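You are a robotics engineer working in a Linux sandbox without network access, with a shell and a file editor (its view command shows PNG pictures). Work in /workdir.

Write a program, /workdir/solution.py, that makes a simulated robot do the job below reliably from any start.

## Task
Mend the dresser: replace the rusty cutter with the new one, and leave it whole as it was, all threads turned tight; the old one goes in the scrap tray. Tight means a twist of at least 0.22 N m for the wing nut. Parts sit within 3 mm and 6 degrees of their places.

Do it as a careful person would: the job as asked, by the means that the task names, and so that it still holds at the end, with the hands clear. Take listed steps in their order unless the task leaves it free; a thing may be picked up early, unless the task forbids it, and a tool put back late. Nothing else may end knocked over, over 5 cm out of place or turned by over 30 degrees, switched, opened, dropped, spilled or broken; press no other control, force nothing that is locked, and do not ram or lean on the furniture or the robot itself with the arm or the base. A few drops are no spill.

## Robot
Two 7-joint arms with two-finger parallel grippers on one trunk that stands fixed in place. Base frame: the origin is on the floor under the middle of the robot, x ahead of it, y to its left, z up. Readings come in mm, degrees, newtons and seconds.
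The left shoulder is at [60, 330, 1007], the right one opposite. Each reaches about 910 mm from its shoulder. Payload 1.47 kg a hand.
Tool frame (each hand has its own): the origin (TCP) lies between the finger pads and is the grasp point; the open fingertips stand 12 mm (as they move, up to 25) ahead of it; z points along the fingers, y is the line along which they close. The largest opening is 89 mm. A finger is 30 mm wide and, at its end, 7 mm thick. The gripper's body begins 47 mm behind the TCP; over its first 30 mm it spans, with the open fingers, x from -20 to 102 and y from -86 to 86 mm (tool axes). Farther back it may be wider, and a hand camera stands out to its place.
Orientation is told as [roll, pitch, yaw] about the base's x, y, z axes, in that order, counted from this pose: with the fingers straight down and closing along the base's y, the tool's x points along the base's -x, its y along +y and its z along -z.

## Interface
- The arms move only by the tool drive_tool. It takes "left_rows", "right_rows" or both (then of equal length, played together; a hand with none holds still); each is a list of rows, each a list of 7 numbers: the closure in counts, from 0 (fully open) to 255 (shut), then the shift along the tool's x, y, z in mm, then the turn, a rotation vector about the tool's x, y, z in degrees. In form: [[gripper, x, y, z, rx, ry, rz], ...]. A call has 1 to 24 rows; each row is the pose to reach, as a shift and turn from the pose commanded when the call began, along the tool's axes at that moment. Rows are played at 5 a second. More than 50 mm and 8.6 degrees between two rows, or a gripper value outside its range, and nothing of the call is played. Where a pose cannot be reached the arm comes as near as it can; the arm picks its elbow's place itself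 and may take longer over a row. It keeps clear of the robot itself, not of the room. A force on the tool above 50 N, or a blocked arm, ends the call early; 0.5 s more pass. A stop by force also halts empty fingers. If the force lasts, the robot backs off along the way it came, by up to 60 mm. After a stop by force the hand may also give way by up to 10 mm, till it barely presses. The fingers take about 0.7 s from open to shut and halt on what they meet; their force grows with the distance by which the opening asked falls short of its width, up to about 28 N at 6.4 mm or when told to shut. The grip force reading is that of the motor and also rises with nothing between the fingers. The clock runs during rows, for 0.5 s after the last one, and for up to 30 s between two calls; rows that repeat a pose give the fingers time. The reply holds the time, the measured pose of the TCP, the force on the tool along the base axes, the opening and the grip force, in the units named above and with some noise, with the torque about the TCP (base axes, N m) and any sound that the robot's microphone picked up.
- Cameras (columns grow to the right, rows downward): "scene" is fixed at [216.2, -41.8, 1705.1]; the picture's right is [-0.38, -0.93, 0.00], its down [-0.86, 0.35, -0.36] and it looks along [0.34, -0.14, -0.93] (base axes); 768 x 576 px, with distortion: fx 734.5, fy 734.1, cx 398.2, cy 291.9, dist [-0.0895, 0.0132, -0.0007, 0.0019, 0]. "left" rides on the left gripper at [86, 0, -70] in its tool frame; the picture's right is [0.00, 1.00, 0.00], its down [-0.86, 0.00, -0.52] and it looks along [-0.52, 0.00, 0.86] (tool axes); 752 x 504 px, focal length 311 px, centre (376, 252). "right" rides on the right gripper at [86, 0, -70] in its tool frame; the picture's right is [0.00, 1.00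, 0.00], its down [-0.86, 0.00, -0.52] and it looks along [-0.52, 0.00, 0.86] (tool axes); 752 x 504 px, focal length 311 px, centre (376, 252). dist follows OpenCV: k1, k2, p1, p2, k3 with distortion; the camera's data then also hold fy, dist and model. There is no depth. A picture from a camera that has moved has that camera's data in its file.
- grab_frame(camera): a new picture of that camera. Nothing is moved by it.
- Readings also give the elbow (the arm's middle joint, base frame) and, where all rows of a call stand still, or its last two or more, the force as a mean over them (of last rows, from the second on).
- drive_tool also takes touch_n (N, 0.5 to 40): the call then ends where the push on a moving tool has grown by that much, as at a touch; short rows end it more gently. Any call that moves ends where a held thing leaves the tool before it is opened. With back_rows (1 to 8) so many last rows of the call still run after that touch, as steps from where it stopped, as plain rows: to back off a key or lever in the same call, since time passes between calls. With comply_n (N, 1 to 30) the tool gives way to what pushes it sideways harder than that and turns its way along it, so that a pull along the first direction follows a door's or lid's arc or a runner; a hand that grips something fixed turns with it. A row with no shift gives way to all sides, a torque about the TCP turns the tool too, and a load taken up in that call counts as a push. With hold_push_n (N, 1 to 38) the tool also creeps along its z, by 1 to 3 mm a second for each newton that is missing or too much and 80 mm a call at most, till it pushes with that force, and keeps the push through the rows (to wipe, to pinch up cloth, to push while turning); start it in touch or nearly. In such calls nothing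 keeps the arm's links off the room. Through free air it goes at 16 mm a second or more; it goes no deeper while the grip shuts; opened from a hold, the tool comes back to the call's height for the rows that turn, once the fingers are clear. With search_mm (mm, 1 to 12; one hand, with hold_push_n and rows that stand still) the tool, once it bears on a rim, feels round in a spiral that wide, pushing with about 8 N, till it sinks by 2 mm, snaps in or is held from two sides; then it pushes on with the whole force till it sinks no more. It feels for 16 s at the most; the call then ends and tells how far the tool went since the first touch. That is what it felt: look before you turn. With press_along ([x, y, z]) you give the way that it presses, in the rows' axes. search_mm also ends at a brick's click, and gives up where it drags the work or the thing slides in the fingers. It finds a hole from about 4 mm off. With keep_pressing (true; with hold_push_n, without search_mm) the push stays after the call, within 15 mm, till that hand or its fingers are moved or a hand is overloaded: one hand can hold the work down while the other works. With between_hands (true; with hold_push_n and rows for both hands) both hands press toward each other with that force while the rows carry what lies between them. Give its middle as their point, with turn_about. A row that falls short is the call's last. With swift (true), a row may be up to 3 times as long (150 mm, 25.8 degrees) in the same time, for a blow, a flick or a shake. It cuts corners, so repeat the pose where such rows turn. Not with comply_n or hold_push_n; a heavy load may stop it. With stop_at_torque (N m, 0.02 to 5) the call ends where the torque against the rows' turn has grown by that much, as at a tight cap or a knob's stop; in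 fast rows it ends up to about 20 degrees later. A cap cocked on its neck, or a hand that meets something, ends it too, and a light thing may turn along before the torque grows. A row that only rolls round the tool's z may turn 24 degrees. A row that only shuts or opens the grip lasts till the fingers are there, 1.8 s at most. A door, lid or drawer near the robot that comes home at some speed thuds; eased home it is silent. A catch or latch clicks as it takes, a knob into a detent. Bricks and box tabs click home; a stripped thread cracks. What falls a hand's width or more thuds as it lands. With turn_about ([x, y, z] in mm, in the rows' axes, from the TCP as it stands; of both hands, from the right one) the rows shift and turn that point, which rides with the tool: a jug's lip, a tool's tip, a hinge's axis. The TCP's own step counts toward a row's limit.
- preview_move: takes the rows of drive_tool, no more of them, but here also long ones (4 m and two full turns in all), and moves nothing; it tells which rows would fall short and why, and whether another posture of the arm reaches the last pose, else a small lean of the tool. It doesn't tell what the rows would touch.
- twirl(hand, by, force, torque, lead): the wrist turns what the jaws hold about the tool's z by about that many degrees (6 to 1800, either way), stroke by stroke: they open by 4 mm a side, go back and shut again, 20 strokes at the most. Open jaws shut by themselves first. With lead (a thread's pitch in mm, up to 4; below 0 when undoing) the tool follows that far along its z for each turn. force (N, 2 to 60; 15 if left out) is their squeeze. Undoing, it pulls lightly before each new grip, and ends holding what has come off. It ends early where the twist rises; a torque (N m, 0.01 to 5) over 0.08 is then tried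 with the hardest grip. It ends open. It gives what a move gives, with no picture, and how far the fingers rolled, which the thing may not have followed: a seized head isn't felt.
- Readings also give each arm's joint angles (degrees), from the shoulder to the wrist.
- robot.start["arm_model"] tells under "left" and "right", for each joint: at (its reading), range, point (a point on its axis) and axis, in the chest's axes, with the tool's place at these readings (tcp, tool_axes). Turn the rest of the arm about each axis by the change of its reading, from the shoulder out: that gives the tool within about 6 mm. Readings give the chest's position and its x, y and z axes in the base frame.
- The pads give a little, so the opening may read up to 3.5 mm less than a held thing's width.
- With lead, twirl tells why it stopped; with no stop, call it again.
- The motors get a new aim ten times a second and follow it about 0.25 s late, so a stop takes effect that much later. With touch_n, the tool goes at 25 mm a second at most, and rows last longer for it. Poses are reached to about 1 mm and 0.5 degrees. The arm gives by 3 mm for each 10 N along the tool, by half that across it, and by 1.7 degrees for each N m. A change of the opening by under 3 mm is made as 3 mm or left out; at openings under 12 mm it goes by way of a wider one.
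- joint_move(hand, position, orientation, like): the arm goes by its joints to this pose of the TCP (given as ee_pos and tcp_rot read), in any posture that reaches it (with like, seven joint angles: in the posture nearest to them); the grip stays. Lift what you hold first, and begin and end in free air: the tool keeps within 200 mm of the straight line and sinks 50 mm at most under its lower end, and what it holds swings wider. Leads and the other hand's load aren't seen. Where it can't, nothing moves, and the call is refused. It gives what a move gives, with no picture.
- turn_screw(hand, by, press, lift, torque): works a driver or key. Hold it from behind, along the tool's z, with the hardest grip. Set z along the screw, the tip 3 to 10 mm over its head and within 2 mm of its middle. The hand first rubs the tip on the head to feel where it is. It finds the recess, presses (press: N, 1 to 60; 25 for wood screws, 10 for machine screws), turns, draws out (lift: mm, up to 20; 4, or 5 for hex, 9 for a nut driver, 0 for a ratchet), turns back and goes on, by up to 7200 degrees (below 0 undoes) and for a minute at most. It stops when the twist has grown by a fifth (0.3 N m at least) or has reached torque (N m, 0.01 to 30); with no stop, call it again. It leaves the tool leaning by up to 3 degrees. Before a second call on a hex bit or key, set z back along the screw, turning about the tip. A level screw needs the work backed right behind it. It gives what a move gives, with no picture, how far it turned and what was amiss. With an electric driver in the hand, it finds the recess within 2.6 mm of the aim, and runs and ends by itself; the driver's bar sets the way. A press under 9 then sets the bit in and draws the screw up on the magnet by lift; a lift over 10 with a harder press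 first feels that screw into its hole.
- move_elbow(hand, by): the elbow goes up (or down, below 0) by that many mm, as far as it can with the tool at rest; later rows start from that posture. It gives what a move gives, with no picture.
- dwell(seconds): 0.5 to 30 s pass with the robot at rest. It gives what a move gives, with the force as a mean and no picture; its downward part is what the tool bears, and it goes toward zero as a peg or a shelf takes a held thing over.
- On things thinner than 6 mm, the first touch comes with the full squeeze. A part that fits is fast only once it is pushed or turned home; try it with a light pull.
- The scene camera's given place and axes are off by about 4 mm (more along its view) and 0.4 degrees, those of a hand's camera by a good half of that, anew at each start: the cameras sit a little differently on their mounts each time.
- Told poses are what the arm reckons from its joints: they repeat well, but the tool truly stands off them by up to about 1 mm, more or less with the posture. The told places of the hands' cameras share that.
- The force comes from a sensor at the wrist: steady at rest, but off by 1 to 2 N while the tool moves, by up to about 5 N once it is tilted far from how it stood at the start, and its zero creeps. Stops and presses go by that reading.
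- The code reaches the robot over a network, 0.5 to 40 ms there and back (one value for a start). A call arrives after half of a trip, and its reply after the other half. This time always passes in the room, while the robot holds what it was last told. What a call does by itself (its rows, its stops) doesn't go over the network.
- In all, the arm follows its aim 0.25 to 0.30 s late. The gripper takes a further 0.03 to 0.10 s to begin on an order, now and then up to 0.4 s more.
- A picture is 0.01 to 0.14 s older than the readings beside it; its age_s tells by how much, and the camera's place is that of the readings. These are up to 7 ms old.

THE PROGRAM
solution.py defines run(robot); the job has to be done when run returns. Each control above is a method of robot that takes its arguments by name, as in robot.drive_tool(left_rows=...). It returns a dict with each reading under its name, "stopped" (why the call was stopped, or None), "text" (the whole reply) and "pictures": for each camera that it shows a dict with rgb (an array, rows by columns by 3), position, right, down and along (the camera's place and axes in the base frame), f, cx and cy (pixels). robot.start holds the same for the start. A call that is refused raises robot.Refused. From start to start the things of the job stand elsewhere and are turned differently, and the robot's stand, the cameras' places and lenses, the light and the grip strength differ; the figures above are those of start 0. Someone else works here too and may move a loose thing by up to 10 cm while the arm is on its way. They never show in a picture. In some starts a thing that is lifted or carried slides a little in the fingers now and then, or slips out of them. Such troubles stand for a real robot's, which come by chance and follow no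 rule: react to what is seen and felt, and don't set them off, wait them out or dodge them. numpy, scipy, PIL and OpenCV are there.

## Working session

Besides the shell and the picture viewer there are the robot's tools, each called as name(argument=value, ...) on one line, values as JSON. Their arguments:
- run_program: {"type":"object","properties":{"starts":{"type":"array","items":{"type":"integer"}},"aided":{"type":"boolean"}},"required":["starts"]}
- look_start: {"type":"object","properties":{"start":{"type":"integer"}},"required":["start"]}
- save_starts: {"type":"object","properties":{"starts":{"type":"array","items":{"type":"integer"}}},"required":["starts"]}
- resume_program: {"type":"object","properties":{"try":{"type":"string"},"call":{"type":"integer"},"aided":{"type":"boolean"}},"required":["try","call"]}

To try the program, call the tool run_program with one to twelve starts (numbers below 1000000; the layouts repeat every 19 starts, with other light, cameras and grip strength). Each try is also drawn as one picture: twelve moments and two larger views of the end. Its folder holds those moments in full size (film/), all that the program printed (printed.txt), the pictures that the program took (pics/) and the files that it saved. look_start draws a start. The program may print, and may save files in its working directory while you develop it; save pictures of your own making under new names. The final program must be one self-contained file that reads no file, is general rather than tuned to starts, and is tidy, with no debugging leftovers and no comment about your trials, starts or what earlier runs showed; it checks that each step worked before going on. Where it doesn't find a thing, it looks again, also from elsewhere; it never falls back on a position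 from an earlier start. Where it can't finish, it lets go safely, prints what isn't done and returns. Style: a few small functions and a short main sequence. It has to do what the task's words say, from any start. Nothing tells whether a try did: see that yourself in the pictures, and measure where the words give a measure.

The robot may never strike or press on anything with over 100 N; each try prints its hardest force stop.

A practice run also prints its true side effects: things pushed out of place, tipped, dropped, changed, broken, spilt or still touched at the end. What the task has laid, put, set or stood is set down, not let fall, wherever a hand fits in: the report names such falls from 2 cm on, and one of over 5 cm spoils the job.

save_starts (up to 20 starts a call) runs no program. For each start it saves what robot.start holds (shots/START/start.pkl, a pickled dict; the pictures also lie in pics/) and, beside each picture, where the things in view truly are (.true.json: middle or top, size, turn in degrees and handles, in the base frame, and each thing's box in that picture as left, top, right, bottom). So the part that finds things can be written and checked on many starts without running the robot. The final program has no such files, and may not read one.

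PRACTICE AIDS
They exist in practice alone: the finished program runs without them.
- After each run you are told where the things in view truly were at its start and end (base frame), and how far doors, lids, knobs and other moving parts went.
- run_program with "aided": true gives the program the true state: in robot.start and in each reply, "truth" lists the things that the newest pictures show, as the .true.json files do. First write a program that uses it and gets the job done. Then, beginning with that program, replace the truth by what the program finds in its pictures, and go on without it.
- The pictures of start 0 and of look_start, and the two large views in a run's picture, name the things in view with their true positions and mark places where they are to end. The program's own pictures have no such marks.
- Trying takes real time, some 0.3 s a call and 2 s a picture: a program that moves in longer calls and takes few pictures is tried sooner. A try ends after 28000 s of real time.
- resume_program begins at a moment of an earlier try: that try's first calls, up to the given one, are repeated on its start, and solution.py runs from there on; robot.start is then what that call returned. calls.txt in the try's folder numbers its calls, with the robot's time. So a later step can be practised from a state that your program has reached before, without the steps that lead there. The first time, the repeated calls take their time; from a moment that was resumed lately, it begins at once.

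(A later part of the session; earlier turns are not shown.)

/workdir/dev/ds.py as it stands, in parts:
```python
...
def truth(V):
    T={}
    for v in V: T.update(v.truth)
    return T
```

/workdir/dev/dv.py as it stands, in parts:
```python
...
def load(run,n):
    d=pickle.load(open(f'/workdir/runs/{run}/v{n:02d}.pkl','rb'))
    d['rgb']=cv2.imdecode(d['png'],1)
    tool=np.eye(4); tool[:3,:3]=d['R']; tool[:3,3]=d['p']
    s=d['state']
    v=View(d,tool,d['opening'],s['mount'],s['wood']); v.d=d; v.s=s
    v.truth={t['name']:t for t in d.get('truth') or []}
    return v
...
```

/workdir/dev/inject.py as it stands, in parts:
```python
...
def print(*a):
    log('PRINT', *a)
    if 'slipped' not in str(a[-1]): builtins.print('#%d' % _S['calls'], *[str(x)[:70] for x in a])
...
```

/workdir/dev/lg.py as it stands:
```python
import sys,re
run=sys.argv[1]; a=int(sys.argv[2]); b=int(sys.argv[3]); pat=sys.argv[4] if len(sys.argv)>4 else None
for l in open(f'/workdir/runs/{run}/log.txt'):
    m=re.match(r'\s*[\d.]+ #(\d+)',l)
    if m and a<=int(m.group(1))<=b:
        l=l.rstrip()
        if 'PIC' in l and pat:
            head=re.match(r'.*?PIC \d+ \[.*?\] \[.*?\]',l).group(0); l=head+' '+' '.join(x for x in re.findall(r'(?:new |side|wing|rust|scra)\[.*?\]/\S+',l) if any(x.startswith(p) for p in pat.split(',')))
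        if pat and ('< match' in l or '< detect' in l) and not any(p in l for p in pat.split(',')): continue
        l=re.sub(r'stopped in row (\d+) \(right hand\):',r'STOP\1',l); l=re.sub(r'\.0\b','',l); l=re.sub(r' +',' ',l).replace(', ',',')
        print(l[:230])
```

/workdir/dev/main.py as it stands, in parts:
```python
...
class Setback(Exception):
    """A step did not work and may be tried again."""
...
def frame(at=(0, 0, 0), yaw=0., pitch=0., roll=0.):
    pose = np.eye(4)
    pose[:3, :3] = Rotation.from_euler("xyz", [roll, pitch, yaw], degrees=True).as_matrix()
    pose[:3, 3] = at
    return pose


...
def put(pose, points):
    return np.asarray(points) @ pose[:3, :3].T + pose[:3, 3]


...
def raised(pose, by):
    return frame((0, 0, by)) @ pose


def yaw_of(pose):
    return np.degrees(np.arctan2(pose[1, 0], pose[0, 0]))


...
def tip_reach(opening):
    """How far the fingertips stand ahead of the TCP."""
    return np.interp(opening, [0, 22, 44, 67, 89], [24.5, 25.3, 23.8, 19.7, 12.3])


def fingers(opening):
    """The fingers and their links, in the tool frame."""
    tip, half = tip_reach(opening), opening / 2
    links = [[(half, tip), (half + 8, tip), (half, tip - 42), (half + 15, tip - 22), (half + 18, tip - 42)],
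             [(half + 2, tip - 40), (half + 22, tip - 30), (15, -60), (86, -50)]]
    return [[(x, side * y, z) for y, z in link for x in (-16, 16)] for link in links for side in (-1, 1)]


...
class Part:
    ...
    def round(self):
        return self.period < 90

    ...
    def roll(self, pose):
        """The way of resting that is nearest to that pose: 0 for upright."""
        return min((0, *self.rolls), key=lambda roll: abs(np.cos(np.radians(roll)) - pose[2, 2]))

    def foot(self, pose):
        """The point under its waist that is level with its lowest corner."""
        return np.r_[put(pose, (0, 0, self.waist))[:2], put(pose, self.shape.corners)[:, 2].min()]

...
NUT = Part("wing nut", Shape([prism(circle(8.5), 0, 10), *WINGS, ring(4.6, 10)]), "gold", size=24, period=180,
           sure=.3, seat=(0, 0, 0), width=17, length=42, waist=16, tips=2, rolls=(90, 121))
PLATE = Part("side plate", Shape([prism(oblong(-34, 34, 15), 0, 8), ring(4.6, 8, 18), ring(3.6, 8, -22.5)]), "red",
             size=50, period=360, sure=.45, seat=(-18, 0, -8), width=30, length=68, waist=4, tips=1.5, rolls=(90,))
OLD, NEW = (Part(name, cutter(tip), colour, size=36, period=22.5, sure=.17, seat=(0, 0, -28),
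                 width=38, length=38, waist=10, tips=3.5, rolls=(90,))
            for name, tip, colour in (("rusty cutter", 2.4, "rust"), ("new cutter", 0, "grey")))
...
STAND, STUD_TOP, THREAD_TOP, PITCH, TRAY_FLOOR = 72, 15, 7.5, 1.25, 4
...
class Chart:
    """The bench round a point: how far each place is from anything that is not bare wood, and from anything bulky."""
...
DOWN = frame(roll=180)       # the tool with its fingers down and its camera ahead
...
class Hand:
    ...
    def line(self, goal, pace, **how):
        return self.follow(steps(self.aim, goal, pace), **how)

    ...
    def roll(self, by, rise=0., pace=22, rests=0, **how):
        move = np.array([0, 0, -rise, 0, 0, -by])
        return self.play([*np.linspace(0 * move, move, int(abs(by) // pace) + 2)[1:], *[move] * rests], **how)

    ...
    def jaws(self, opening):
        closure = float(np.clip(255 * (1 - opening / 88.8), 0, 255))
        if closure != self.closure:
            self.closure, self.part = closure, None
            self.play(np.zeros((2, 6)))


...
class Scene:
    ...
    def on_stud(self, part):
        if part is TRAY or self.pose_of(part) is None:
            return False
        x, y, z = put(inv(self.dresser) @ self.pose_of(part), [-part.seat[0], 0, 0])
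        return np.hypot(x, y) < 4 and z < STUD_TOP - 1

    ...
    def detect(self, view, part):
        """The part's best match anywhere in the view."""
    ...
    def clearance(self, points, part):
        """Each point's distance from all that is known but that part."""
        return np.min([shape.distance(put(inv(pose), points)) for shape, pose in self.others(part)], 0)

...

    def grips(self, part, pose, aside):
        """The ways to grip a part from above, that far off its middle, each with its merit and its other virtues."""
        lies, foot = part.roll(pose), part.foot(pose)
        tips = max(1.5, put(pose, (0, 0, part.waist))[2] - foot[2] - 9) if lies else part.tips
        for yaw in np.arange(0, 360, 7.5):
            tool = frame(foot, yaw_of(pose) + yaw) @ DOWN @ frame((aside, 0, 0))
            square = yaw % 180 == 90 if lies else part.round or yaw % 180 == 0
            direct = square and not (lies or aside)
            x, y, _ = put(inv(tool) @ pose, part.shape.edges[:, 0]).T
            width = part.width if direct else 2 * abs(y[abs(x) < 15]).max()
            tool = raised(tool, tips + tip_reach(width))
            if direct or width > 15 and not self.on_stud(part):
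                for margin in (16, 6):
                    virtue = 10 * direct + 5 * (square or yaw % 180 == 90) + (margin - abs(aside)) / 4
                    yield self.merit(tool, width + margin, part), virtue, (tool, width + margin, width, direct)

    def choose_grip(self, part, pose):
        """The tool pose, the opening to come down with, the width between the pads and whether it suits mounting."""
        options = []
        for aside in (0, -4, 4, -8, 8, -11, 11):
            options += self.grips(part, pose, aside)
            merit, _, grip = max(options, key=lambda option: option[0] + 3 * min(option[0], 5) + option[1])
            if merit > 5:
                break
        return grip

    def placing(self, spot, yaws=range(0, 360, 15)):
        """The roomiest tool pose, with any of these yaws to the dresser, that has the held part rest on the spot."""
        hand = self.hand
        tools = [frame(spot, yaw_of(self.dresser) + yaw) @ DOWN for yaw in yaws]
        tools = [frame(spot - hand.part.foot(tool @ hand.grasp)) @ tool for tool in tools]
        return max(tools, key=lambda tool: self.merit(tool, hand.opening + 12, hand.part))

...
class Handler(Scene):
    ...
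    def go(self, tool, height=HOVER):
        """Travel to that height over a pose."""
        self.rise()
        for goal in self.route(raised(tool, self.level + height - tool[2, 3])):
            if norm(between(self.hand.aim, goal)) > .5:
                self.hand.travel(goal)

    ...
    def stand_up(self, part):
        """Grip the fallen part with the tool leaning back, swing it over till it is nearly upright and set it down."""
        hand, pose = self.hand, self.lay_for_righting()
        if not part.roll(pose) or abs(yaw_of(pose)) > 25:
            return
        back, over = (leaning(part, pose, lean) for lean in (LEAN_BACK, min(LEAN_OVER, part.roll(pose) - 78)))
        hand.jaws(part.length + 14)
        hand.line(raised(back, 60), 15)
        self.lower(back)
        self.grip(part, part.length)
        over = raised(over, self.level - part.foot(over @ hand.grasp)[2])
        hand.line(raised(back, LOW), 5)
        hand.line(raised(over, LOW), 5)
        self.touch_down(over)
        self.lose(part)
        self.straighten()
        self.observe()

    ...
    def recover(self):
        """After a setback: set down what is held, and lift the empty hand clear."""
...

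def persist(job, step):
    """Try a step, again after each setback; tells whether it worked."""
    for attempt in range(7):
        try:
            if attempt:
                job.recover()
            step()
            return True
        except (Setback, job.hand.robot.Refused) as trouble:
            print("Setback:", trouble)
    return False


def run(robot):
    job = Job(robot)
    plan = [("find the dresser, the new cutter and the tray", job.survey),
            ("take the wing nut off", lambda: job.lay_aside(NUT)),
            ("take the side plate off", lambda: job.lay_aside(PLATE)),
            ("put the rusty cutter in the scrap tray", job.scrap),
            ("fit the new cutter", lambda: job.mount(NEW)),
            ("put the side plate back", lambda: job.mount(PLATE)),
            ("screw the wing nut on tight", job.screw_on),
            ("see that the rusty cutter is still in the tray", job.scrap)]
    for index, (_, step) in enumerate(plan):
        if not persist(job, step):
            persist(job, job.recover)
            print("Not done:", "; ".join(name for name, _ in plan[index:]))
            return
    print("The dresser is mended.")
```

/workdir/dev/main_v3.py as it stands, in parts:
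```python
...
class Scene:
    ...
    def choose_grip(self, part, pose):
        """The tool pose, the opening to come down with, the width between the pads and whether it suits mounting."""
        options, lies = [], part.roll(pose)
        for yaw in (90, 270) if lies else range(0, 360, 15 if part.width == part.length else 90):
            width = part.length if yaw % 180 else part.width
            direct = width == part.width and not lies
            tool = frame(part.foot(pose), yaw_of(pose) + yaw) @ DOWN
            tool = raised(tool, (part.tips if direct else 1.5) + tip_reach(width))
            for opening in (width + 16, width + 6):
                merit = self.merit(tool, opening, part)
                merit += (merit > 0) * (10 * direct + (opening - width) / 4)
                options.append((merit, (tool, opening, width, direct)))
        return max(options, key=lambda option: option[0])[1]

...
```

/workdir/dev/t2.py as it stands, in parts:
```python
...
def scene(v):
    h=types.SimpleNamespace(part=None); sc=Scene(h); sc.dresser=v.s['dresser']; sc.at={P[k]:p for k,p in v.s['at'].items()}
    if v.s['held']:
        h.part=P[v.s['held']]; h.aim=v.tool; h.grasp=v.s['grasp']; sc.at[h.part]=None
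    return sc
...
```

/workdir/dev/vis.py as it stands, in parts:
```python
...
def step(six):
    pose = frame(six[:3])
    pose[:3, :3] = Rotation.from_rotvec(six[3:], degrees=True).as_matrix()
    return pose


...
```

run_program(starts=[4,5,9,11,13,14,15,16], aided=true)

```text
start 4: the program ran to its end; ended at 564 s after 246 calls; force stops 0; side effects: none; picture: runs/026_start4/film.png
truly, at the start (base frame, mm): new cutter middle [345.0, -265.0, 770.0], turned 177.0 degrees; side plate middle [510.0, -130.0, 828.0], turned -90.0 degrees; wing nut middle [510.0, -148.0, 842.0], turned -90.0 degrees; rusty cutter middle [510.0, -148.0, 814.0], turned -90.0 degrees; scrap tray top [525.0, -265.0, 764.0], turned -172.0 degrees; scrap tray middle [525.0, -265.0, 774.0], turned -172.0 degrees; microfibre cloth middle [521.0, 279.0, 763.0], its own corners [[347.0, 440.0, 763.0], [362.0, 116.0, 764.0], [685.0, 125.0, 763.0], [670.0, 448.0, 765.0]], 100% lying open; leaflet middle [762.0, -104.0, 893.0], turned -89.0 degrees
truly, at the end (base frame, mm): new cutter middle [510.0, -149.0, 814.0], turned 158.0 degrees; side plate middle [510.0, -130.0, 828.0], turned -90.0 degrees; wing nut middle [510.0, -148.0, 842.0], turned -130.0 degrees; rusty cutter middle [524.0, -264.0, 774.0], turned -75.0 degrees; scrap tray top [525.0, -265.0, 764.0], turned -172.0 degrees; scrap tray middle [525.0, -265.0, 774.0], turned -172.0 degrees; leaflet middle [762.0, -104.0, 893.0], turned -89.0 degrees; microfibre cloth middle [521.0, 279.0, 763.0], its own corners [[347.0, 440.0, 763.0], [362.0, 116.0, 764.0], [685.0, 125.0, 763.0], [670.0, 448.0, 765.0]], 100% lying open
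#95 DROP wing [-43  23  24] -> (array([-43,  22, -62]), 0) ok
#246 The dresser is mended.

start 5: the program ran to its end; ended at 693 s after 235 calls; force stops 0; side effects: wd scrap was pushed out of place; picture: runs/026_start5/film.png
truly, at the start (base frame, mm): new cutter middle [490.0, -354.0, 770.0], turned 25.0 degrees; side plate middle [560.0, -180.0, 828.0], turned -90.0 degrees; wing nut middle [560.0, -198.0, 842.0], turned -90.0 degrees; rusty cutter middle [560.0, -198.0, 814.0], turned -90.0 degrees; scrap tray top [444.0, -192.0, 764.0], turned -80.0 degrees; scrap tray middle [444.0, -192.0, 774.0], turned -80.0 degrees
truly, at the end (base frame, mm): new cutter middle [560.0, -198.0, 814.0], turned 113.0 degrees; side plate middle [560.0, -180.0, 828.0], turned -90.0 degrees; wing nut middle [453.0, -258.0, 768.0], turned 178.0 degrees; rusty cutter middle [418.0, -75.0, 774.0], turned 100.0 degrees; scrap tray top [418.0, -75.0, 764.0], turned -172.0 degrees; scrap tray middle [418.0, -75.0, 774.0], turned -172.0 degrees; leaflet middle [750.0, -192.0, 893.0], turned -94.0 degrees
#95 DROP wing [-33  34  24] -> (array([-56,  46, -64]), 121) ok
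#109 DROP side [-120  132  -35] -> (array([-120,  126,  -67]), 0) ok
#191 DROP wing [-102  -39  -27] -> (array([-85, -70, -64]), 121) ok
#214 Setback: something is under the hand
#223 DROP wing [-110   13  -23] -> (array([-114,    8,  -63]), 90) ok
#235 Not done: screw the wing nut on tight; see that the rusty cutter is still in the

start 9: the program ran to its end; ended at 739 s after 308 calls; force stops 0; side effects: none; picture: runs/026_start9/film.png
truly, at the start (base frame, mm): new cutter middle [429.0, -345.0, 770.0], turned -68.0 degrees; side plate middle [560.0, -230.0, 828.0], turned -90.0 degrees; wing nut middle [560.0, -248.0, 842.0], turned -90.0 degrees; rusty cutter middle [560.0, -248.0, 814.0], turned -90.0 degrees; scrap tray top [587.0, -332.0, 764.0], turned -90.0 degrees; scrap tray middle [587.0, -332.0, 774.0], turned -90.0 degrees
truly, at the end (base frame, mm): new cutter middle [560.0, -248.0, 814.0], turned 67.0 degrees; side plate middle [560.0, -230.0, 828.0], turned -90.0 degrees; wing nut middle [560.0, -248.0, 842.0], turned 45.0 degrees; rusty cutter middle [589.0, -334.0, 774.0], turned 154.0 degrees; scrap tray top [587.0, -332.0, 764.0], turned -90.0 degrees; scrap tray middle [587.0, -332.0, 774.0], turned -90.0 degrees; leaflet middle [789.0, -241.0, 893.0], turned -90.0 degrees
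#113 DROP side [-91 105 -35] -> (array([-88,  97, -67]), 0) ok
#144 DROP new  [-73 -55 -33] -> (array([-74, -56, -61]), 0) ok
#175 DROP side [-134  145  -35] -> (array([-135,  136,  -67]), 0) ok
#180 Setback: something is under the hand
#308 The dresser is mended.

start 11: the program ran to its end; ended at 546 s after 234 calls; force stops 0; side effects: none; picture: runs/026_start11/film.png
truly, at the start (base frame, mm): new cutter middle [530.0, -132.0, 770.0], turned -134.0 degrees; side plate middle [610.0, -180.0, 828.0], turned -90.0 degrees; wing nut middle [610.0, -198.0, 842.0], turned -90.0 degrees; rusty cutter middle [610.0, -198.0, 814.0], turned -90.0 degrees; scrap tray top [620.0, -291.0, 764.0], turned -158.0 degrees; microfibre cloth middle [621.0, 229.0, 763.0], its own corners [[447.0, 390.0, 763.0], [462.0, 66.0, 764.0], [785.0, 75.0, 763.0], [770.0, 398.0, 765.0]], 100% lying open
truly, at the end (base frame, mm): new cutter middle [610.0, -198.0, 814.0], turned -22.0 degrees; side plate middle [610.0, -180.0, 828.0], turned -90.0 degrees; wing nut middle [610.0, -198.0, 842.0], turned 47.0 degrees; rusty cutter middle [619.0, -289.0, 774.0], turned 105.0 degrees; scrap tray top [620.0, -291.0, 764.0], turned -158.0 degrees; scrap tray middle [620.0, -291.0, 774.0], turned -158.0 degrees; leaflet middle [844.0, -181.0, 893.0], turned -97.0 degrees; microfibre cloth middle [621.0, 229.0, 763.0], its own corners [[447.0, 390.0, 763.0], [462.0, 66.0, 764.0], [785.0, 75.0, 763.0], [770.0, 398.0, 765.0]], 100% lying open
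#108 DROP side [-135  -15  -36] -> (array([-135,  -20,  -68]), 0) ok
#234 The dresser is mended.

start 13: the program ran to its end; ended at 954 s after 389 calls; force stops 0; side effects: none; picture: runs/026_start13/film.png
truly, at the start (base frame, mm): new cutter middle [674.0, -160.0, 770.0], turned -146.0 degrees; side plate middle [610.0, -130.0, 828.0], turned -90.0 degrees; wing nut middle [610.0, -148.0, 842.0], turned -90.0 degrees; rusty cutter middle [610.0, -148.0, 814.0], turned -90.0 degrees; scrap tray top [612.0, -276.0, 764.0], turned -106.0 degrees; scrap tray middle [612.0, -276.0, 774.0], turned -106.0 degrees; leaflet middle [823.0, -123.0, 893.0], turned -89.0 degrees
truly, at the end (base frame, mm): new cutter middle [610.0, -148.0, 814.0], turned 112.0 degrees; side plate middle [610.0, -130.0, 828.0], turned -91.0 degrees; wing nut middle [610.0, -148.0, 842.0], turned -142.0 degrees; rusty cutter middle [612.0, -276.0, 774.0], turned 139.0 degrees; scrap tray top [612.0, -276.0, 764.0], turned -106.0 degrees; scrap tray middle [612.0, -276.0, 774.0], turned -106.0 degrees; leaflet middle [823.0, -123.0, 893.0], turned -89.0 degrees; microfibre cloth middle [621.0, 279.0, 763.0], its own corners [[447.0, 440.0, 763.0], [462.0, 116.0, 764.0], [785.0, 125.0, 763.0], [770.0, 448.0, 765.0]], 100% lying open
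#119 DROP rust [  0 -89 -30] -> (array([  -4, -118,  -58]), 180) ok
#152 DROP new  [26 -4 28] -> (array([ 91, -15, -62]), 180) ok
#170 DROP new  [-114  111  -36] -> (array([-114,  112,  -62]), 180) ok
#186 DROP new  [-40  39  23] -> (array([-49, 107, -54]), 90) ok
#214 Setback: stopped in row 22 (right hand): the arm was blocked (forearm on someth
#291 DROP wing [-48 -21  26] -> (array([-48, -23, -62]), 0) ok
#389 The dresser is mended.

start 14: the program ran to its end; ended at 888 s after 279 calls; force stops 0; side effects: wd worn was dropped, not set down; picture: runs/026_start14/film.png
truly, at the start (base frame, mm): new cutter middle [413.0, -117.0, 770.0], turned -146.0 degrees; side plate middle [510.0, -130.0, 828.0], turned -90.0 degrees; wing nut middle [510.0, -148.0, 842.0], turned -90.0 degrees; rusty cutter middle [510.0, -148.0, 814.0], turned -90.0 degrees; scrap tray top [436.0, -275.0, 764.0], turned 8.0 degrees; scrap tray middle [436.0, -275.0, 774.0], turned 8.0 degrees; microfibre cloth middle [521.0, 279.0, 763.0], its own corners [[347.0, 440.0, 763.0], [362.0, 116.0, 764.0], [685.0, 125.0, 763.0], [670.0, 448.0, 765.0]], 100% lying open; leaflet middle [739.0, -137.0, 893.0], turned -92.0 degrees
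truly, at the end (base frame, mm): new cutter middle [413.0, -117.0, 770.0], turned -146.0 degrees; side plate middle [380.0, 42.0, 764.0], turned -60.0 degrees; wing nut middle [560.0, -250.0, 770.0], turned -116.0 degrees; rusty cutter middle [180.0, -60.0, 56.0], turned 40.0 degrees; scrap tray top [436.0, -276.0, 764.0], turned 8.0 degrees; leaflet middle [739.0, -137.0, 893.0], turned -92.0 degrees; microfibre cloth middle [521.0, 279.0, 763.0], its own corners [[347.0, 440.0, 763.0], [362.0, 116.0, 764.0], [685.0, 125.0, 763.0], [670.0, 448.0, 765.0]], 100% lying open; scrap tray middle [436.0, -276.0, 774.0], turned 8.0 degrees
#139 DROP rust [-5 -8 28] -> (array([-330,   89, -775]), 180) LOST
#139 Setback: the rusty cutter is not in sight
#167 Setback: the rusty cutter is not in sight
#195 Setback: the rusty cutter is not in sight
#223 Setback: the rusty cutter is not in sight
#251 Setback: the rusty cutter is not in sight
#279 Setback: the rusty cutter is not in sight
#279 Not done: put the rusty cutter in the scrap tray; fit the new cutter; put the si

start 15: the program ran to its end; ended at 2544 s after 460 calls; force stops 0; side effects: wd scrap tipped; wd cutter on the floor; wd scrap was pushed out of place; picture: runs/026_start15/film.png
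truly, at the start (base frame, mm): new cutter middle [493.0, -384.0, 770.0], turned 63.0 degrees; side plate middle [660.0, -230.0, 828.0], turned -90.0 degrees; wing nut middle [660.0, -248.0, 842.0], turned -90.0 degrees; rusty cutter middle [660.0, -248.0, 814.0], turned -90.0 degrees; scrap tray top [621.0, -367.0, 764.0], turned 82.0 degrees; scrap tray middle [621.0, -367.0, 774.0], turned 82.0 degrees; microfibre cloth middle [671.0, 179.0, 763.0], its own corners [[497.0, 340.0, 763.0], [512.0, 16.0, 764.0], [835.0, 25.0, 763.0], [820.0, 348.0, 765.0]], 100% lying open
truly, at the end (base frame, mm): new cutter middle [735.0, -8.0, 18.0], turned 95.0 degrees; side plate middle [599.0, -180.0, 764.0], turned -87.0 degrees; wing nut middle [538.0, -213.0, 770.0], turned 81.0 degrees; rusty cutter middle [591.0, -153.0, 793.0], turned 59.0 degrees; scrap tray top [619.0, -136.0, 801.0], turned 95.0 degrees; scrap tray middle [613.0, -136.0, 809.0], turned 95.0 degrees; leaflet middle [877.0, -207.0, 893.0], turned -97.0 degrees; microfibre cloth middle [671.0, 179.0, 763.0], its own corners [[497.0, 340.0, 763.0], [512.0, 16.0, 764.0], [835.0, 25.0, 763.0], [820.0, 348.0, 765.0]], 100% lying open
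#96 DROP wing [-121   34  -35] -> (array([-121,   34,  -61]), 0) ok
#120 DROP rust [-3 -8 27] -> (array([ -67, -132,  -57]), 0) ok
#179 DROP rust [-60 -42 -26] -> (array([-62, -45, -57]), 0) ok
#213 Setback: the scrap tray is not in sight
#264 DROP rust [-68  92  -9] -> (array([-67,  93, -38]), 38) WRONG <[ 589.4 -156.9  759.9] y6.1 t0.0>
#288 Setback: something is under the hand
#348 DROP new  [-21 -16  29] -> (array([  75,  239, -813]), 90) LOST
#348 Setback: the new cutter is not in sight
#376 Setback: the new cutter is not in sight
#404 Setback: the new cutter is not in sight
#432 Setback: the new cutter is not in sight
#460 Setback: the new cutter is not in sight
#460 Not done: fit the new cutter; put the side plate back; screw the wing nut on tig

start 16: the program ran to its end; ended at 760 s after 296 calls; force stops 0; side effects: none; picture: runs/026_start16/film.png
truly, at the start (base frame, mm): new cutter middle [533.0, -190.0, 770.0], turned -151.0 degrees; side plate middle [660.0, -130.0, 828.0], turned -90.0 degrees; wing nut middle [660.0, -148.0, 842.0], turned -90.0 degrees; rusty cutter middle [660.0, -148.0, 814.0], turned -90.0 degrees; scrap tray top [685.0, -262.0, 764.0], turned -90.0 degrees; scrap tray middle [685.0, -262.0, 774.0], turned -90.0 degrees
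truly, at the end (base frame, mm): new cutter middle [660.0, -148.0, 814.0], turned 85.0 degrees; side plate middle [660.0, -131.0, 828.0], turned -91.0 degrees; wing nut middle [660.0, -148.0, 842.0], turned 44.0 degrees; rusty cutter middle [685.0, -262.0, 774.0], turned 30.0 degrees; scrap tray top [685.0, -262.0, 764.0], turned -90.0 degrees; scrap tray middle [685.0, -262.0, 774.0], turned -90.0 degrees; leaflet middle [862.0, -134.0, 893.0], turned -90.0 degrees; microfibre cloth middle [671.0, 279.0, 763.0], its own corners [[497.0, 440.0, 763.0], [512.0, 116.0, 764.0], [835.0, 125.0, 763.0], [820.0, 448.0, 765.0]], 100% lying open
#155 DROP side [-51  63  15] -> (array([-77,  47, -67]), 180) ok
#184 DROP side [-17  18  29] -> (array([-122,  -43,  -67]), 180) ok
#200 DROP side [-39   0  29] -> (array([-151,    2,  -67]), 0) ok
#296 The dresser is mended.
```

```bash
cd /workdir/dev && python3 lg.py 026_start5 191 235 wing,scra | grep -v -e '< match' -e 'joint' | cut -c1-200 | head -70
```

```text
 549.9 #191 PIC 23 [455.9,-213.6,969.7] [0.1,0.2,-90.2] wing[473,-269,767]/-164/121 scra[418,-75,774]/-172/0
 549.9 #191 < detect . . wing nut = (0.70,<[ 469.2 -260.9 772.3] y16.1 t121>)
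 549.9 #191 > take . wing nut
 549.9 #191 < choose_grip . wing nut <[ 469.2 -260.9 772.3] y16.1 t121> = (<[ 473. -274. 785.] y106.1 t180>,58.00,42.00,False)
 560.9 #193 PIC 24 [473,-274.2,894.7] [0,0,-74.1] wing[473,-269,767]/-164/121 scra[418,-75,774]/-172/0
 560.9 #193 < choose_grip . wing nut <[ 469.2 -261.1 772.3] y16.2 t121> = (<[ 473. -274.2 785. ] y106.2 t180>,58.00,42.00,False)
 566.1 #194 . drive [473.1,-274.1,895] [0.1,-0.1,-74.1] F [0.2,0.5,0] M 0 o 57.6 el -161
 571.1 #195 . drive {'touch_n': 6} [472.8,-273.6,785.2] [0,-0.1,-73.7] F [0.1,0.4,0] M 0.01 o 57.6 el -152
 572.8 #196 . drive [473,-274,785.1] [0,-0.1,-73.7] F [0.3,0.3,0] M 0 o 41.9 el -152
 572.8 #196 < take = False
 572.8 #196 > stand_up . wing nut
 572.8 #196 > set_down . [498.8 -78.1 759.6]
 572.8 #196 > carry . <[498.8 -78.1 785. ] y90 t180>
 579.2 #197 . drive [472.8,-274.2,821.1] [0,-0.1,-73.7] F [-0.1,0.2,-0.2] M -0.01 o 17.3 el -161 STOP8 the held thing left the tool; the commanded pose is now the measured one
 579.2 #197 PRINT Setback: the wing nut slipped from the fingers
 579.2 #197 > recover .
 579.2 #197 < free_spot . = [ 398.1 -297.8 759.6]
 579.2 #197 > set_down . [ 398.1 -297.8 759.6]
 579.2 #197 > carry . <[ 398.1 -297.8 785. ] y104.8 t180>
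 580.4 #198 . drive [472.7,-274.3,821] [0,-0.1,-73.7] F [0.2,0.2,-0.1] M -0.02 o 0 el -161
 580.4 #198 PRINT Setback: the wing nut slipped from the fingers
 580.4 #198 > recover .
 581.8 #199 . drive [472.7,-274.3,821] [0,-0.1,-73.7] F [0.1,0.1,-0.1] M -0.01 o 30.1 el -161
 583.9 #200 . drive [472.3,-273.9,894.1] [0.1,-0.1,-73.7] F [0.4,0.3,0.1] M -0.01 o 30.1 el -167
 583.9 #200 > screw_on .
 583.9 #200 > mount . wing nut
 586.5 #202 . drive [473,-234.5,969.8] [-0.1,-0.2,-90] F [0.2,0.1,-0.1] M 0 o 89 el -166
 586.5 #203 PIC 25 [473,-234.5,969.8] [-0.1,-0.2,-90] wing[476,-290,767]/-180/121 scra[418,-75,774]/-172/0
 586.5 #203 < detect . . wing nut = (0.68,<[ 474.3 -280.7 772.3] y0.3 t121>)
 586.5 #203 > take . wing nut
 586.5 #203 < choose_grip . wing nut <[ 474.3 -280.7 772.3] y0.3 t121> = (<[ 474.4 -294.5 785. ] y90.3 t180>,58.00,42.00,False)
 599.3 #205 PIC 26 [473.4,-294.4,894.2] [-0.3,0.2,-89.5] wing[476,-290,767]/-180/121 scra[418,-75,774]/-172/0
 599.3 #205 < choose_grip . wing nut <[ 474.4 -281.1 772.3] y-0.1 t121> = (<[ 474.4 -294.8 785. ] y89.9 t180>,58.00,42.00,False)
 605.5 #207 . drive [474.7,-295.1,894.7] [-0.1,0.1,-90] F [0.3,0.2,0] M 0 o 57.6 el -164
 610.5 #208 . drive {'touch_n': 6} [474.2,-295.1,784.9] [-0.2,0.1,-90] F [0.2,0.3,0] M 0 o 57.6 el -160
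 611.9 #209 . drive [474.1,-295.1,784.7] [-0.2,0.1,-90.1] F [0.1,0.3,0] M 0 o 41.9 el -160
 611.9 #209 < take = False
 611.9 #209 > stand_up . wing nut
 611.9 #209 > set_down . [498.8 -78.1 759.6]
 611.9 #209 > carry . <[498.8 -78.1 785. ] y90 t180>
 617.5 #210 . drive [474.1,-294.6,821.4] [-0.2,0.1,-90.1] F [0.1,0.2,-0.5] M 0 o 41.9 el -162
 626.5 #211 . drive {'touch_n': 6} [487.5,-177.4,860.3] [-0.2,0.1,-90] F [0,0.3,-0.3] M -0.01 o 41.9 el -141
 631.6 #212 . drive {'touch_n': 6} [499,-77.8,834.8] [-0.2,0.1,-90.1] F [0.1,0.5,-0.4] M 0 o 41.9 el -114
 631.6 #212 > touch_down . <[498.8 -78.1 785. ] y90 t180>
 634.9 #213 . drive {'touch_n': 3} [499.2,-78.2,812.2] [-0.2,0.1,-90.1] F [0.1,0.6,0.2] M 0 o 41.9 el -108 STOP14 the force on the tool changed by as much as was asked; the commanded pose now lies on 
 635.9 #214 . drive {'touch_n': 3} [499.4,-78.2,812.2] [-0.2,0.1,-90.1] F [-0.2,0.3,0.4] M -0.01 o 41.9 el -108 STOP2 the force on the tool changed by as much as was asked; the commanded pose now lies
 635.9 #214 PRINT Setback: something is under the hand
 635.9 #214 > recover .
 635.9 #214 < free_spot . = [ 398.1 -297.8 759.6]
 635.9 #214 > set_down . [ 398.1 -297.8 759.6]
 635.9 #214 > carry . <[ 398.1 -297.8 785. ] y59.8 t180>
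 638.3 #215 . drive [498.7,-77.7,833.5] [-0.2,0.1,-90.1] F [0.2,0,-0.4] M 0 o 41.9 el -114
 645.2 #216 . drive {'touch_n': 6} [442.9,-198.3,820.4] [0,0,-106.5] F [0.1,0.3,-0.1] M 0 o 41.9 el -137
 646.4 #217 . drive [444,-197.8,821.2] [0,0,-106.5] F [0,0.2,0] M -0.01 o 49.9 el -137
 648.2 #218 . drive [444,-197.8,821.2] [0,0,-106.5] F [0,0.3,0.1] M -0.01 o 0 el -137
 648.2 #218 PRINT Setback: the wing nut slipped from the fingers
 648.2 #218 > recover .
 649.4 #219 . drive [444,-197.8,821.2] [0,0,-106.5] F [0.1,0.3,0] M 0 o 30.1 el -137
 651.5 #220 . drive [443.6,-198.5,894.6] [0.1,0,-106.5] F [0.2,0.3,0] M 0 o 30.1 el -147
 651.5 #220 > screw_on .
 651.5 #220 > mount . wing nut
 654.1 #222 . drive [443.7,-158,969.9] [0.1,-0.1,-90.1] F [0.3,0.5,-0.3] M 0 o 89 el -174
 654.1 #223 PIC 27 [443.7,-158,969.9] [0.1,-0.1,-90.1] wing[444,-190,768]/166/90 scra[418,-75,774]/-172/0
 654.1 #223 < detect . . wing nut = (0.62,<[ 445.2 -180.7 768.1] y-19 t90>)
 654.1 #223 > take . wing nut
 654.1 #223 < choose_grip . wing nut <[ 445.2 -180.7 768.1] y-19 t90> = (<[ 440. -195.8 785. ] y71 t180>,58.00,42.00,False)
 665.8 #225 PIC 28 [440.2,-195.7,894.7] [0,0,-109] wing[444,-190,768]/166/90 scra[418,-75,774]/-172/0
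 665.8 #225 < choose_grip . wing nut <[ 445.6 -180.8 768.1] y-18.7 t90> = (<[ 440.4 -196. 785. ] y71.3 t180>,58.00,42.00,False)
 673.4 #227 . drive [440.1,-195.8,894.8] [0.1,0,-109] F [0.2,0.3,0] M 0 o 57.6 el -163
 678.4 #228 . drive {'touch_n': 6} [440.6,-195.6,785.3] [0.1,-0.1,-109] F [0.2,0.2,0.1] M 0 o 57.6 el -148
```

```bash
cd /workdir/dev && python3 lg.py 026_start13 200 216 new | grep -v -e '< match' | cut -c1-200; echo; python3 lg.py 026_start15 120 132 rust,scra | grep -v -e '< match' | cut -c1-200; echo;  python3 lg.py 026_start9 175 184 side,wing | grep -v -e '= (0,None' | cut -c1-200
```

```text
 484.5 #200 . joint [460.6,-45.6,895.1] [-0.1,0,59.8] F [-0.6,0.4,-0.3] M -0.01 o 31.6 el -125
 484.5 #201 PIC 23 [460.6,-45.6,895.1] [-0.1,0,59.8] new [461,-45,778]/150/90
 484.5 #201 < choose_grip . new cutter <[464.5 -33.2 779. ] y-22.5 t90> = (<[460.7 -42.5 794.2] y-112.5 t180>,54.05,38.05,False)
 487.8 #202 . joint [460.5,-42.6,895.2] [-0.1,0,67.6] F [-0.6,0.2,-0.4] M -0.01 o 31.6 el -129
 488.9 #203 . drive [460.5,-42.6,895.2] [-0.1,0,67.6] F [-0.5,0.2,-0.5] M -0.01 o 53.6 el -129
 493.7 #204 . drive {'touch_n': 6} [460.8,-42.3,794.1] [-0.1,0,67.6] F [-0.2,-0.4,-0.3] M 0.01 o 53.6 el -97
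 495 #205 . drive [460.7,-42.3,794.3] [-0.1,0.1,67.6] F [0,-0.3,-0.5] M 0 o 36.4 el -97
 495 #205 < take = False
 495 #205 > stand_up . new cutter
 495 #205 > set_down . [458.7 -43.5 760. ]
 495 #205 > carry . <[458.7 -43.5 794.2] y-90 t180>
 498.4 #206 . drive [460.5,-42.1,830.4] [-0.1,0,67.5] F [-0.3,0,-1.6] M 0 o 36.4 el -109
 500.6 #207 . drive {'touch_n': 6} [458.7,-43.1,830.6] [-0.1,0,89.8] F [0.2,0.3,-1.1] M 0 o 36.4 el -120
 500.6 #207 > touch_down . <[458.7 -43.5 794.2] y-90 t180>
 505.3 #208 . drive {'touch_n': 3} [459.3,-43.8,794.2] [-0.1,0,89.8] F [0,0,0] M 0 o 36.4 el -106 STOP21 the force on the tool changed by as much as was asked; the commanded pose now lies on the row's
 506.3 #209 . drive {'touch_n': 3} [459.2,-43.9,794.2] [-0.1,0,89.8] F [0,-0.2,0] M 0 o 36.4 el -106 STOP3 the force on the tool changed by as much as was asked; the commanded pose now lies on the row
 507.4 #210 . drive [459.2,-43.9,794.2] [-0.1,0,89.8] F [0,0,-0.4] M 0 o 48.8 el -106
 509.2 #211 . drive [458,-43.3,895.2] [-0.2,0,89.8] F [-0.5,-0.1,-0.6] M 0 o 48.8 el -137
 509.2 #212 PIC 24 [458,-43.3,895.2] [-0.2,0,89.8] new [459,-46,778]/180/90
 509.2 #212 < set_down = <[457.7 -35.5 779. ] y0 t90>
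 510.7 #213 . drive [458.2,-43.3,895] [-0.1,0,89.8] F [-0.4,0.2,-0.4] M -0.01 o 51.6 el -138
 516.2 #214 . drive [456.2,-38.1,872.5] [-33,36.6,-174.5] F [-0.4,0,-0.3] M -0.05 o 51.6 el -371 STOP22 the arm was blocked (forearm on something outside); the commanded pose is now the measured one
 516.2 #214 PRINT Setback: STOP22 the arm was blocked (forearm on something outside); the commanded pose is now the measured one
 516.2 #214 > recover .
 517.4 #215 . drive [455.8,-37.9,896] [-32.9,36.6,-174.4] F [0,0,-0.5] M -0.01 o 51.6 el -378
 519.7 #216 . drive [456.1,-38.2,895.5] [0.3,0.7,-175] F [0.2,-0.2,0.2] M -0.01 o 51.6 el -333
 519.7 #216 > mount . new cutter
 519.7 #216 > take . new cutter
 519.7 #216 < choose_grip . new cutter <[457.7 -35.5 779. ] y0 t90> = (<[457.7 -45.5 794.2] y90 t180>,54.05,38.05,False)

 265.2 #120 PIC 8 [656,-216.6,969.7] [0,0.1,-90] rust[592,-380,774]/32/0 scra[621,-367,774]/82/0
 265.2 #120 < detect . . rusty cutter = (0.36,<[ 591.1 -379.7 763.9] y9.2 t0>)
 265.2 #120 > take . rusty cutter
 265.2 #120 < choose_grip . rusty cutter <[ 591.1 -379.7 763.9] y9.2 t0> = (<[ 591.1 -379.7 791.6] y84.2 t180>,54,38,True)
 283.3 #121 . joint [591.3,-378.7,895.1] [-0.2,0,-95.5] F [0.3,0.2,-0.3] M 0.02 o 88.8 el -194
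 283.3 #122 PIC 9 [591.3,-378.7,895.1] [-0.2,0,-95.5] rust[592,-380,774]/32/0 scra[621,-367,774]/82/0
 283.3 #122 < choose_grip . rusty cutter <[ 591.1 -379. 763.9] y9.7 t0> = (<[ 591.1 -379. 791.6] y84.7 t180>,54,38,True)
 290.9 #123 . joint [591.3,-378.7,895] [-0.2,0,-95.5] F [0.2,0.1,-0.2] M 0.02 o 88.8 el -194
 292.3 #124 . drive [591.3,-378.7,895] [-0.2,0,-95.5] F [0.1,0.1,-0.2] M 0.01 o 54 el -194
 297.1 #125 . drive {'touch_n': 6} [591.1,-378.7,791.1] [-0.2,0,-95.5] F [0.2,0.2,-0.2] M 0.03 o 54 el -184
 297.1 #126 PIC 10 [591.1,-378.7,791.1] [-0.2,0,-95.5] rust[592,-380,774]/32/0 scra[621,-367,774]/82/0
 304.2 #127 . drive [591,-379,791.5] [-0.1,0,-95.5] F [-0.2,0,-0.1] M 0.01 o 39.7 el -184
 304.2 #127 < take = True
 304.2 #127 > carry . <[ 620. -366.5 791.6] y-44.9 t180>
 306.9 #128 . drive [590.8,-378.8,828.6] [-0.2,0,-95.5] F [0.1,0,-3.4] M 0.02 o 39.7 el -185
 312.5 #129 . drive {'touch_n': 6} [620.2,-366.8,822.6] [-0.1,-0.3,135] F [-0.1,0.3,-3.4] M 0.02 o 39.3 el -150
 312.5 #130 PIC 11 [620.2,-366.8,822.6] [-0.1,-0.3,135] rust[618,-367,805]/-91/1 scra[610,-400,805]/-45/0
 312.5 #130 < detect . . scrap tray = (0.32,<[ 585.4 -417.9 759.9] y137.9 t0>)
 317.7 #131 . drive [619.4,-366.9,894.3] [0,0,135] F [-0.3,0,-3.2] M 0.01 o 39.3 el -155
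 319.5 #132 . joint [619.9,-407,969.3] [0,-0.1,89.8] F [0.1,0.1,-3.3] M 0.02 o 39.3 el -222

 407 #175 PIC 19 [426.6,-62.1,969.7] [0.1,0.2,-90.2] side[426,-111,764]/-71/0 wing[431,-189,770]/-89/0
 407 #175 < match . wing nut = (0.60,<[ 432.6 -189.8 759.8] y-89.6 t0>)
 407 #175 < match . side plate = (0.86,<[ 427.6 -111.3 759.8] y-71.1 t0>)
 407 #175 < match . side plate = (0.41,<[430.3 -95.6 774.8] y110.6 t90>)
 407 #175 < match . side plate = (0.86,<[ 427.6 -111.3 759.8] y-71.1 t0>)
 407 #175 < match . side plate = (0.41,<[430.3 -95.5 774.8] y110.6 t90>)
 407 #175 < detect . . side plate = (0.86,<[ 427.6 -111.3 759.8] y-71.1 t0>)
 407 #175 > take . side plate
 407 #175 < choose_grip . side plate <[ 427.6 -111.3 759.8] y-71.1 t0> = (<[ 427.6 -111.3 786.1] y108.9 t180>,46,30,True)
 419.3 #176 . joint [427.1,-111.3,894.6] [0.2,0.1,-71.1] F [-0.2,0.1,-0.1] M -0.01 o 88.8 el -161
 419.3 #177 PIC 20 [427.1,-111.3,894.6] [0.2,0.1,-71.1] side[426,-111,764]/-71/0 wing[431,-189,770]/-89/0
 419.3 #177 < match . wing nut = (0.67,<[ 432.8 -189.6 759.8] y-90.8 t0>)
 419.3 #177 < match . side plate = (0.86,<[ 427.6 -111.5 759.8] y-71.1 t0>)
 419.3 #177 < match . side plate = (0.16,<[ 419.9 -106. 774.8] y-71.3 t90>)
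 419.3 #177 < choose_grip . side plate <[ 427.6 -111.5 759.8] y-71.1 t0> = (<[ 427.6 -111.5 786.1] y108.9 t180>,46,30,True)
 430.2 #178 . drive [427.2,-111.2,894.9] [0.2,0.1,-71.2] F [-0.1,0.1,-0.1] M -0.02 o 46.5 el -161
 435.4 #179 . drive {'touch_n': 6} [427.7,-111,790.9] [0.3,0.1,-71.2] F [-0.7,-0.4,1.6] M -0.01 o 46.5 el -134 STOP22 the force on the tool changed by as much as was asked; the commanded pose now lies
 436.4 #180 . drive {'touch_n': 6} [427.6,-111.4,790.8] [0.5,0.2,-71.1] F [-0.4,0.1,0.2] M -0.01 o 46.5 el -134 STOP1 the force on the tool changed by as much as was asked; the commanded pose now lies
 436.4 #180 PRINT Setback: something is under the hand
 436.4 #180 > recover .
 439.1 #181 . drive [427.3,-111.3,894.7] [0,-0.2,-71.1] F [-0.2,0,-0.3] M -0.01 o 46.5 el -165
 439.1 #181 > mount . side plate
 439.1 #181 > take . side plate
 439.1 #181 < choose_grip . side plate <[ 427.6 -111.5 759.8] y-71.1 t0> = (<[ 427.6 -111.5 786.1] y-71.1 t180>,46,30,True)
 443.9 #182 . joint [427.6,-111.6,894.6] [0,-0.1,109] F [-0.1,0,0] M -0.01 o 46.5 el -151
 443.9 #183 PIC 21 [427.6,-111.6,894.6] [0,-0.1,109] side[438,-58,764]/-67/0 wing[431,-189,770]/-89/0
 443.9 #183 < match . wing nut = (0.76,<[ 431.9 -190.1 759.8] y-89.5 t0>)
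 443.9 #183 < match . side plate = (0.89,<[439.8 -59. 759.8] y-66.8 t0>)
 443.9 #183 < match . side plate = (0.31,<[436.5 -72. 774.8] y-68.1 t90>)
 443.9 #183 < detect . . side plate = (0.89,<[439.8 -59. 759.8] y-66.8 t0>)
 443.9 #183 < choose_grip . side plate <[439.8 -59. 759.8] y-66.8 t0> = (<[439.8 -59. 786.1] y-66.8 t180>,46,30,True)
 453.1 #184 . joint [439.6,-58.9,895] [0.1,-0.1,113.4] F [0.1,0.2,0] M -0.02 o 46.5 el -141
```

```bash
cd /workdir/dev && grep -E "PIC|DROP|PRINT|> (take|set_down|scrap|mount|stand_up)" ../runs/026_start5/log.txt | sed -E 's/ (side|new |rust)\[[^]]*\]\/[^ ]+//g' | awk '{print}' | cut -c1-170 | sed -n 7,50p
```

```text
 192.9 #90  PRINT Setback: the wing nut slipped from the fingers
 197.7 #95   PIC 6 [524.5, -124.3, 969.9] [0.0, 0.2, -90.0] wing[502.0, -153.0, 767.0]/90.0/121 scra[444.0, -192.0, 774.0]/-80.0/0
 197.7 #95   > take . side plate
 214.2 #99   > set_down . [418.9 -48.8 759.6]
 231.3 #104  PRINT Setback: the side plate slipped from the fingers
 237.6 #109   PIC 7 [438.2, -26.3, 969.6] [-0.2, 0.2, -90.1] wing[502.0, -153.0, 767.0]/90.0/121 scra[444.0, -192.0, 774.0]/-80.0/0
 237.6 #109  > scrap .
 237.6 #109   > take . rusty cutter
 276.9 #117   PIC 8 [442.4, -192.9, 823.1] [-0.1, 0.1, -165.1] wing[502.0, -153.0, 767.0]/90.0/121 scra[444.0, -192.0, 774.0]/-80.0/0
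 276.9 #117   > set_down . [ 442.8 -192.3  763.6]
 301.6 #124    PIC 9 [442.6, -192.4, 894.5] [0.0, 0.1, -165.0] wing[502.0, -153.0, 767.0]/90.0/121 scra[444.0, -192.0, 774.0]/-80.0/0
 301.6 #124  > mount . new cutter
 301.6 #124   > take . new cutter
 312.7 #126    PIC 10 [488.6, -355.2, 894.7] [0.0, 0.0, 174.3] wing[502.0, -153.0, 767.0]/90.0/121 scra[444.0, -192.0, 774.0]/-80.0/0
 333.1 #130    PIC 11 [489.1, -354.2, 786.7] [0.1, 0.1, 174.4] wing[502.0, -153.0, 767.0]/90.0/121 scra[444.0, -192.0, 774.0]/-80.0/0
 349.7 #135    PIC 12 [558.4, -198.7, 886.2] [0.0, -0.1, -97.3] wing[502.0, -153.0, 767.0]/90.0/121 scra[444.0, -192.0, 774.0]/-80.0/0
 362.8 #141    PIC 13 [559.8, -199.1, 894.9] [-0.2, 0.4, -97.4] wing[502.0, -153.0, 767.0]/90.0/121 scra[444.0, -192.0, 774.0]/-80.0/0
 362.8 #141  > mount . side plate
 366.8 #144   PIC 14 [437.2, -32.9, 969.4] [0.0, 0.1, -90.4] wing[502.0, -153.0, 767.0]/90.0/121 scra[444.0, -192.0, 774.0]/-80.0/0
 366.8 #144   > take . side plate
 382.0 #146    PIC 15 [436.3, -73.4, 894.2] [0.1, 0.1, -66.4] wing[502.0, -153.0, 767.0]/90.0/121 scra[444.0, -192.0, 774.0]/-80.0/0
 398.0 #150    PIC 16 [435.7, -73.6, 785.7] [0.0, 0.1, -65.8] wing[502.0, -153.0, 767.0]/90.0/121 scra[444.0, -192.0, 774.0]/-80.0/0
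 415.8 #155    PIC 17 [558.1, -180.4, 886.8] [-0.1, 0.0, -90.3] wing[502.0, -153.0, 767.0]/90.0/121 scra[444.0, -192.0, 774.0]/-80.0/0
 425.1 #160    PIC 18 [559.5, -179.5, 895.3] [0.1, -0.1, -89.8] wing[502.0, -153.0, 767.0]/90.0/121 scra[444.0, -192.0, 774.0]/-80.0/0
 425.1 #160   > mount . wing nut
 425.1 #160    > take . wing nut
 432.5 #162     PIC 19 [485.4, -146.5, 894.7] [0.0, -0.3, -37.2] wing[502.0, -153.0, 767.0]/90.0/121 scra[444.0, -192.0, 774.0]/-80.0/0
 450.7 #166    > stand_up . wing nut
 450.7 #166     > set_down . [423.8 -77.8 759.6]
 462.4 #168  PRINT Setback: the wing nut slipped from the fingers
 465.5 #170   > mount . wing nut
 469.7 #173    PIC 20 [440.3, -158.2, 969.8] [0.2, 0.0, 89.7] wing[516.0, -157.0, 768.0]/125.0/90 scra[418.0, -75.0, 774.0]/-172.0/0
 469.7 #173    > take . wing nut
 494.4 #175     PIC 21 [513.3, -160.4, 894.7] [0.2, 0.0, 175.4] wing[516.0, -157.0, 768.0]/125.0/90 scra[418.0, -75.0, 774.0]/-172.0/0
 500.2 #177     PIC 22 [512.5, -200.5, 969.4] [-0.2, 0.0, 89.7] wing[516.0, -157.0, 768.0]/125.0/90 scra[418.0, -75.0, 774.0]/-172.0/0
 526.4 #181    > stand_up . wing nut
 526.4 #181     > set_down . [ 453.2 -257.9  759.6]
 543.4 #186  PRINT Setback: the wing nut slipped from the fingers
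 546.9 #188   > mount . wing nut
 549.9 #191    PIC 23 [455.9, -213.6, 969.7] [0.1, 0.2, -90.2] wing[473.0, -269.0, 767.0]/-164.0/121 scra[418.0, -75.0, 774.0]/-172.0/0
 549.9 #191    > take . wing nut
 560.9 #193     PIC 24 [473.0, -274.2, 894.7] [0.0, 0.0, -74.1] wing[473.0, -269.0, 767.0]/-164.0/121 scra[418.0, -75.0, 774.0]/-172.0/0
 572.8 #196    > stand_up . wing nut
 572.8 #196     > set_down . [498.8 -78.1 759.6]
```

```bash
cd /workdir/dev && python3 - <<'E'
s=open('main.py').read()
def rep(a,b):
    global s
    assert s.count(a)==1,(s.count(a),a)
    s=s.replace(a,b)
def cut(a,b,new):
    global s
    i=s.index(a); j=s.index(b,i); s=s[:i]+new+s[j:]
rep('''            if direct or width > 15 and not self.on_stud(part):
                for margin in (16, 6):
                    virtue = 10 * direct + 5 * (square or yaw % 180 == 90) + (margin - abs(aside)) / 4
                    yield self.merit(tool, width + margin, part), virtue, (tool, width + margin, width, direct)
''','''            for opening in (width + 16, width + 6):
                if direct if mounted else width > 15 and self.alone(tool, opening, part):
                    virtue = 10 * direct + 5 * (square or yaw % 180 == 90) + (opening - width - abs(aside)) / 4
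                    yield self.merit(tool, opening, part), virtue, (tool, opening, width, direct)
''')
rep("lies, foot = part.roll(pose), part.foot(pose)","lies, foot, mounted = part.roll(pose), part.foot(pose), self.on_stud(part)")
rep('''    def grips(self, part, pose, aside):
''','''    def alone(self, tool, opening, part):
        """Whether nothing but the part would be between the fingers."""
        gap = [(x, y, tip_reach(opening)) for x in (-15, 0, 15) for y in np.arange(-opening / 2, opening / 2, 2)]
        return self.clearance(put(tool, gap), part).min() > 0

    def grips(self, part, pose, aside):
''')
cut('''        options = []
        for aside in (0, -4''','''    def placing(''','''        options = [(0, -3, None)]
        for aside in (0, -4, 4, -8, 8, -11, 11):
            options += self.grips(part, pose, aside)
            merit, _, grip = max(options, key=lambda option: option[0] + 3 * min(option[0], 5) + option[1])
            if merit > 5:
                break
        if grip is None:
            raise Setback(f"the fingers do not fit round the {part.name}")
        return grip

''')
rep('''        hand.jaws(part.length + 14)
        hand.line(raised(back, 60), 15)
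''','''        self.go(frame(part.foot(pose), yaw_of(back)) @ DOWN)
        hand.jaws(part.length + 14)
        hand.line(raised(back, 60), 15)
''')
cut('''def persist(''','''def run(robot)''','''def persist(job, step):
    """Try a step, again after each setback unless the same one keeps coming; tells whether it worked."""
    troubles = []
    while len(troubles) < 14 and troubles[-5:] != troubles[-1:] * 5 or not troubles:
        try:
            if troubles:
                job.recover()
            step()
            return True
        except (Setback, job.hand.robot.Refused) as trouble:
            print("Setback:", trouble)
            troubles.append(str(trouble))
    return False


''')
open('main.py','w').write(s)
E
cat > t14.py <<'E'
from t2 import *
import time
for run,n,part in (('026_start15',8,OLD),('026_start5',19,NUT),('025_start5',20,NUT),('025_start9',8,NUT),('025_start4',30,NEW),('026_start4',6,PLATE),('026_start4',6,OLD)):
    v=load(run,n); sc=scene(v); h=sc.hand; h.aim=v.tool
    views=[load(run,k) for k in (1,2,3)]
    for w in views: w.mount=v.mount; w.wood=v.wood
    sc.chart=Chart(views,raised(sc.dresser,-STAND)[:3,3])
    t=v.truth[part.name]; c=np.array(t['centre'],float)
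    if not sc.on_stud(part):
        sc.at[part]=None; sc.lost[part]=c+(3,4,50); t0=time.time()
        s,p=sc.detect(v,part); print(run,part.name,t['centre'],t['tilt'],'->',round(s,2),part.foot(p),part.roll(p),'%.1fs'%(time.time()-t0)); sc.at[part]=p
    p=sc.at[part]; t0=time.time()
    try:
        tool,o,w,d=sc.choose_grip(part,p); print('   grip',tool[:3,3],round(yaw_of(tool),1),o,w,d,'merit %.1f'%sc.merit(tool,o,part),'%.1fs'%(time.time()-t0))
    except Setback as e: print('   ',e)
E
python3 t14.py
```

```text
026_start15 rusty cutter [592.0, -380.0, 774.0] 0 -> 0.36 [ 591.11 -379.69  763.9 ] 0 5.2s
   grip [ 591.11 -379.69  791.61] -5.8 54 38 True merit -1.3 1.8s
026_start5 wing nut [502.0, -153.0, 767.0] 121 -> 0.62 [ 495.22 -153.31  759.6 ] 121 8.8s
   grip [ 502.96 -151.29  784.99] 14.6 58.73471269293049 42.73471269293049 False merit -0.0 1.8s
025_start5 wing nut [523.0, -160.0, 770.0] 0 -> 0.62 [ 521.25 -160.18  759.6 ] 0 7.0s
   grip [ 517.25 -160.21  785.52] 0.4 58.214999423468285 42.214999423468285 False merit 0.5 1.9s
025_start9 wing nut [548.0, -243.0, 842.0] 0 -> 0.62 [ 549.54 -242.48  831.9 ] 0 3.8s
   grip [ 549.54 -242.48  858.24] -159.2 51.99939057987027 35.99939057987027 False merit 3.7 3.4s
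025_start4 new cutter [424.0, -90.0, 778.0] 180 -> 0.49 [423.38 -90.15 768.1 ] 0 5.3s
   grip [423.38 -90.15 795.81] -59.4 54 38 True merit 5.6 0.6s
   grip [ 509.2  -130.07  850.45] 90.0 46 30 True merit 4.7 0.1s
   grip [ 509.19 -148.07  831.91] 90.0 54 38 True merit 10.0 0.4s
```

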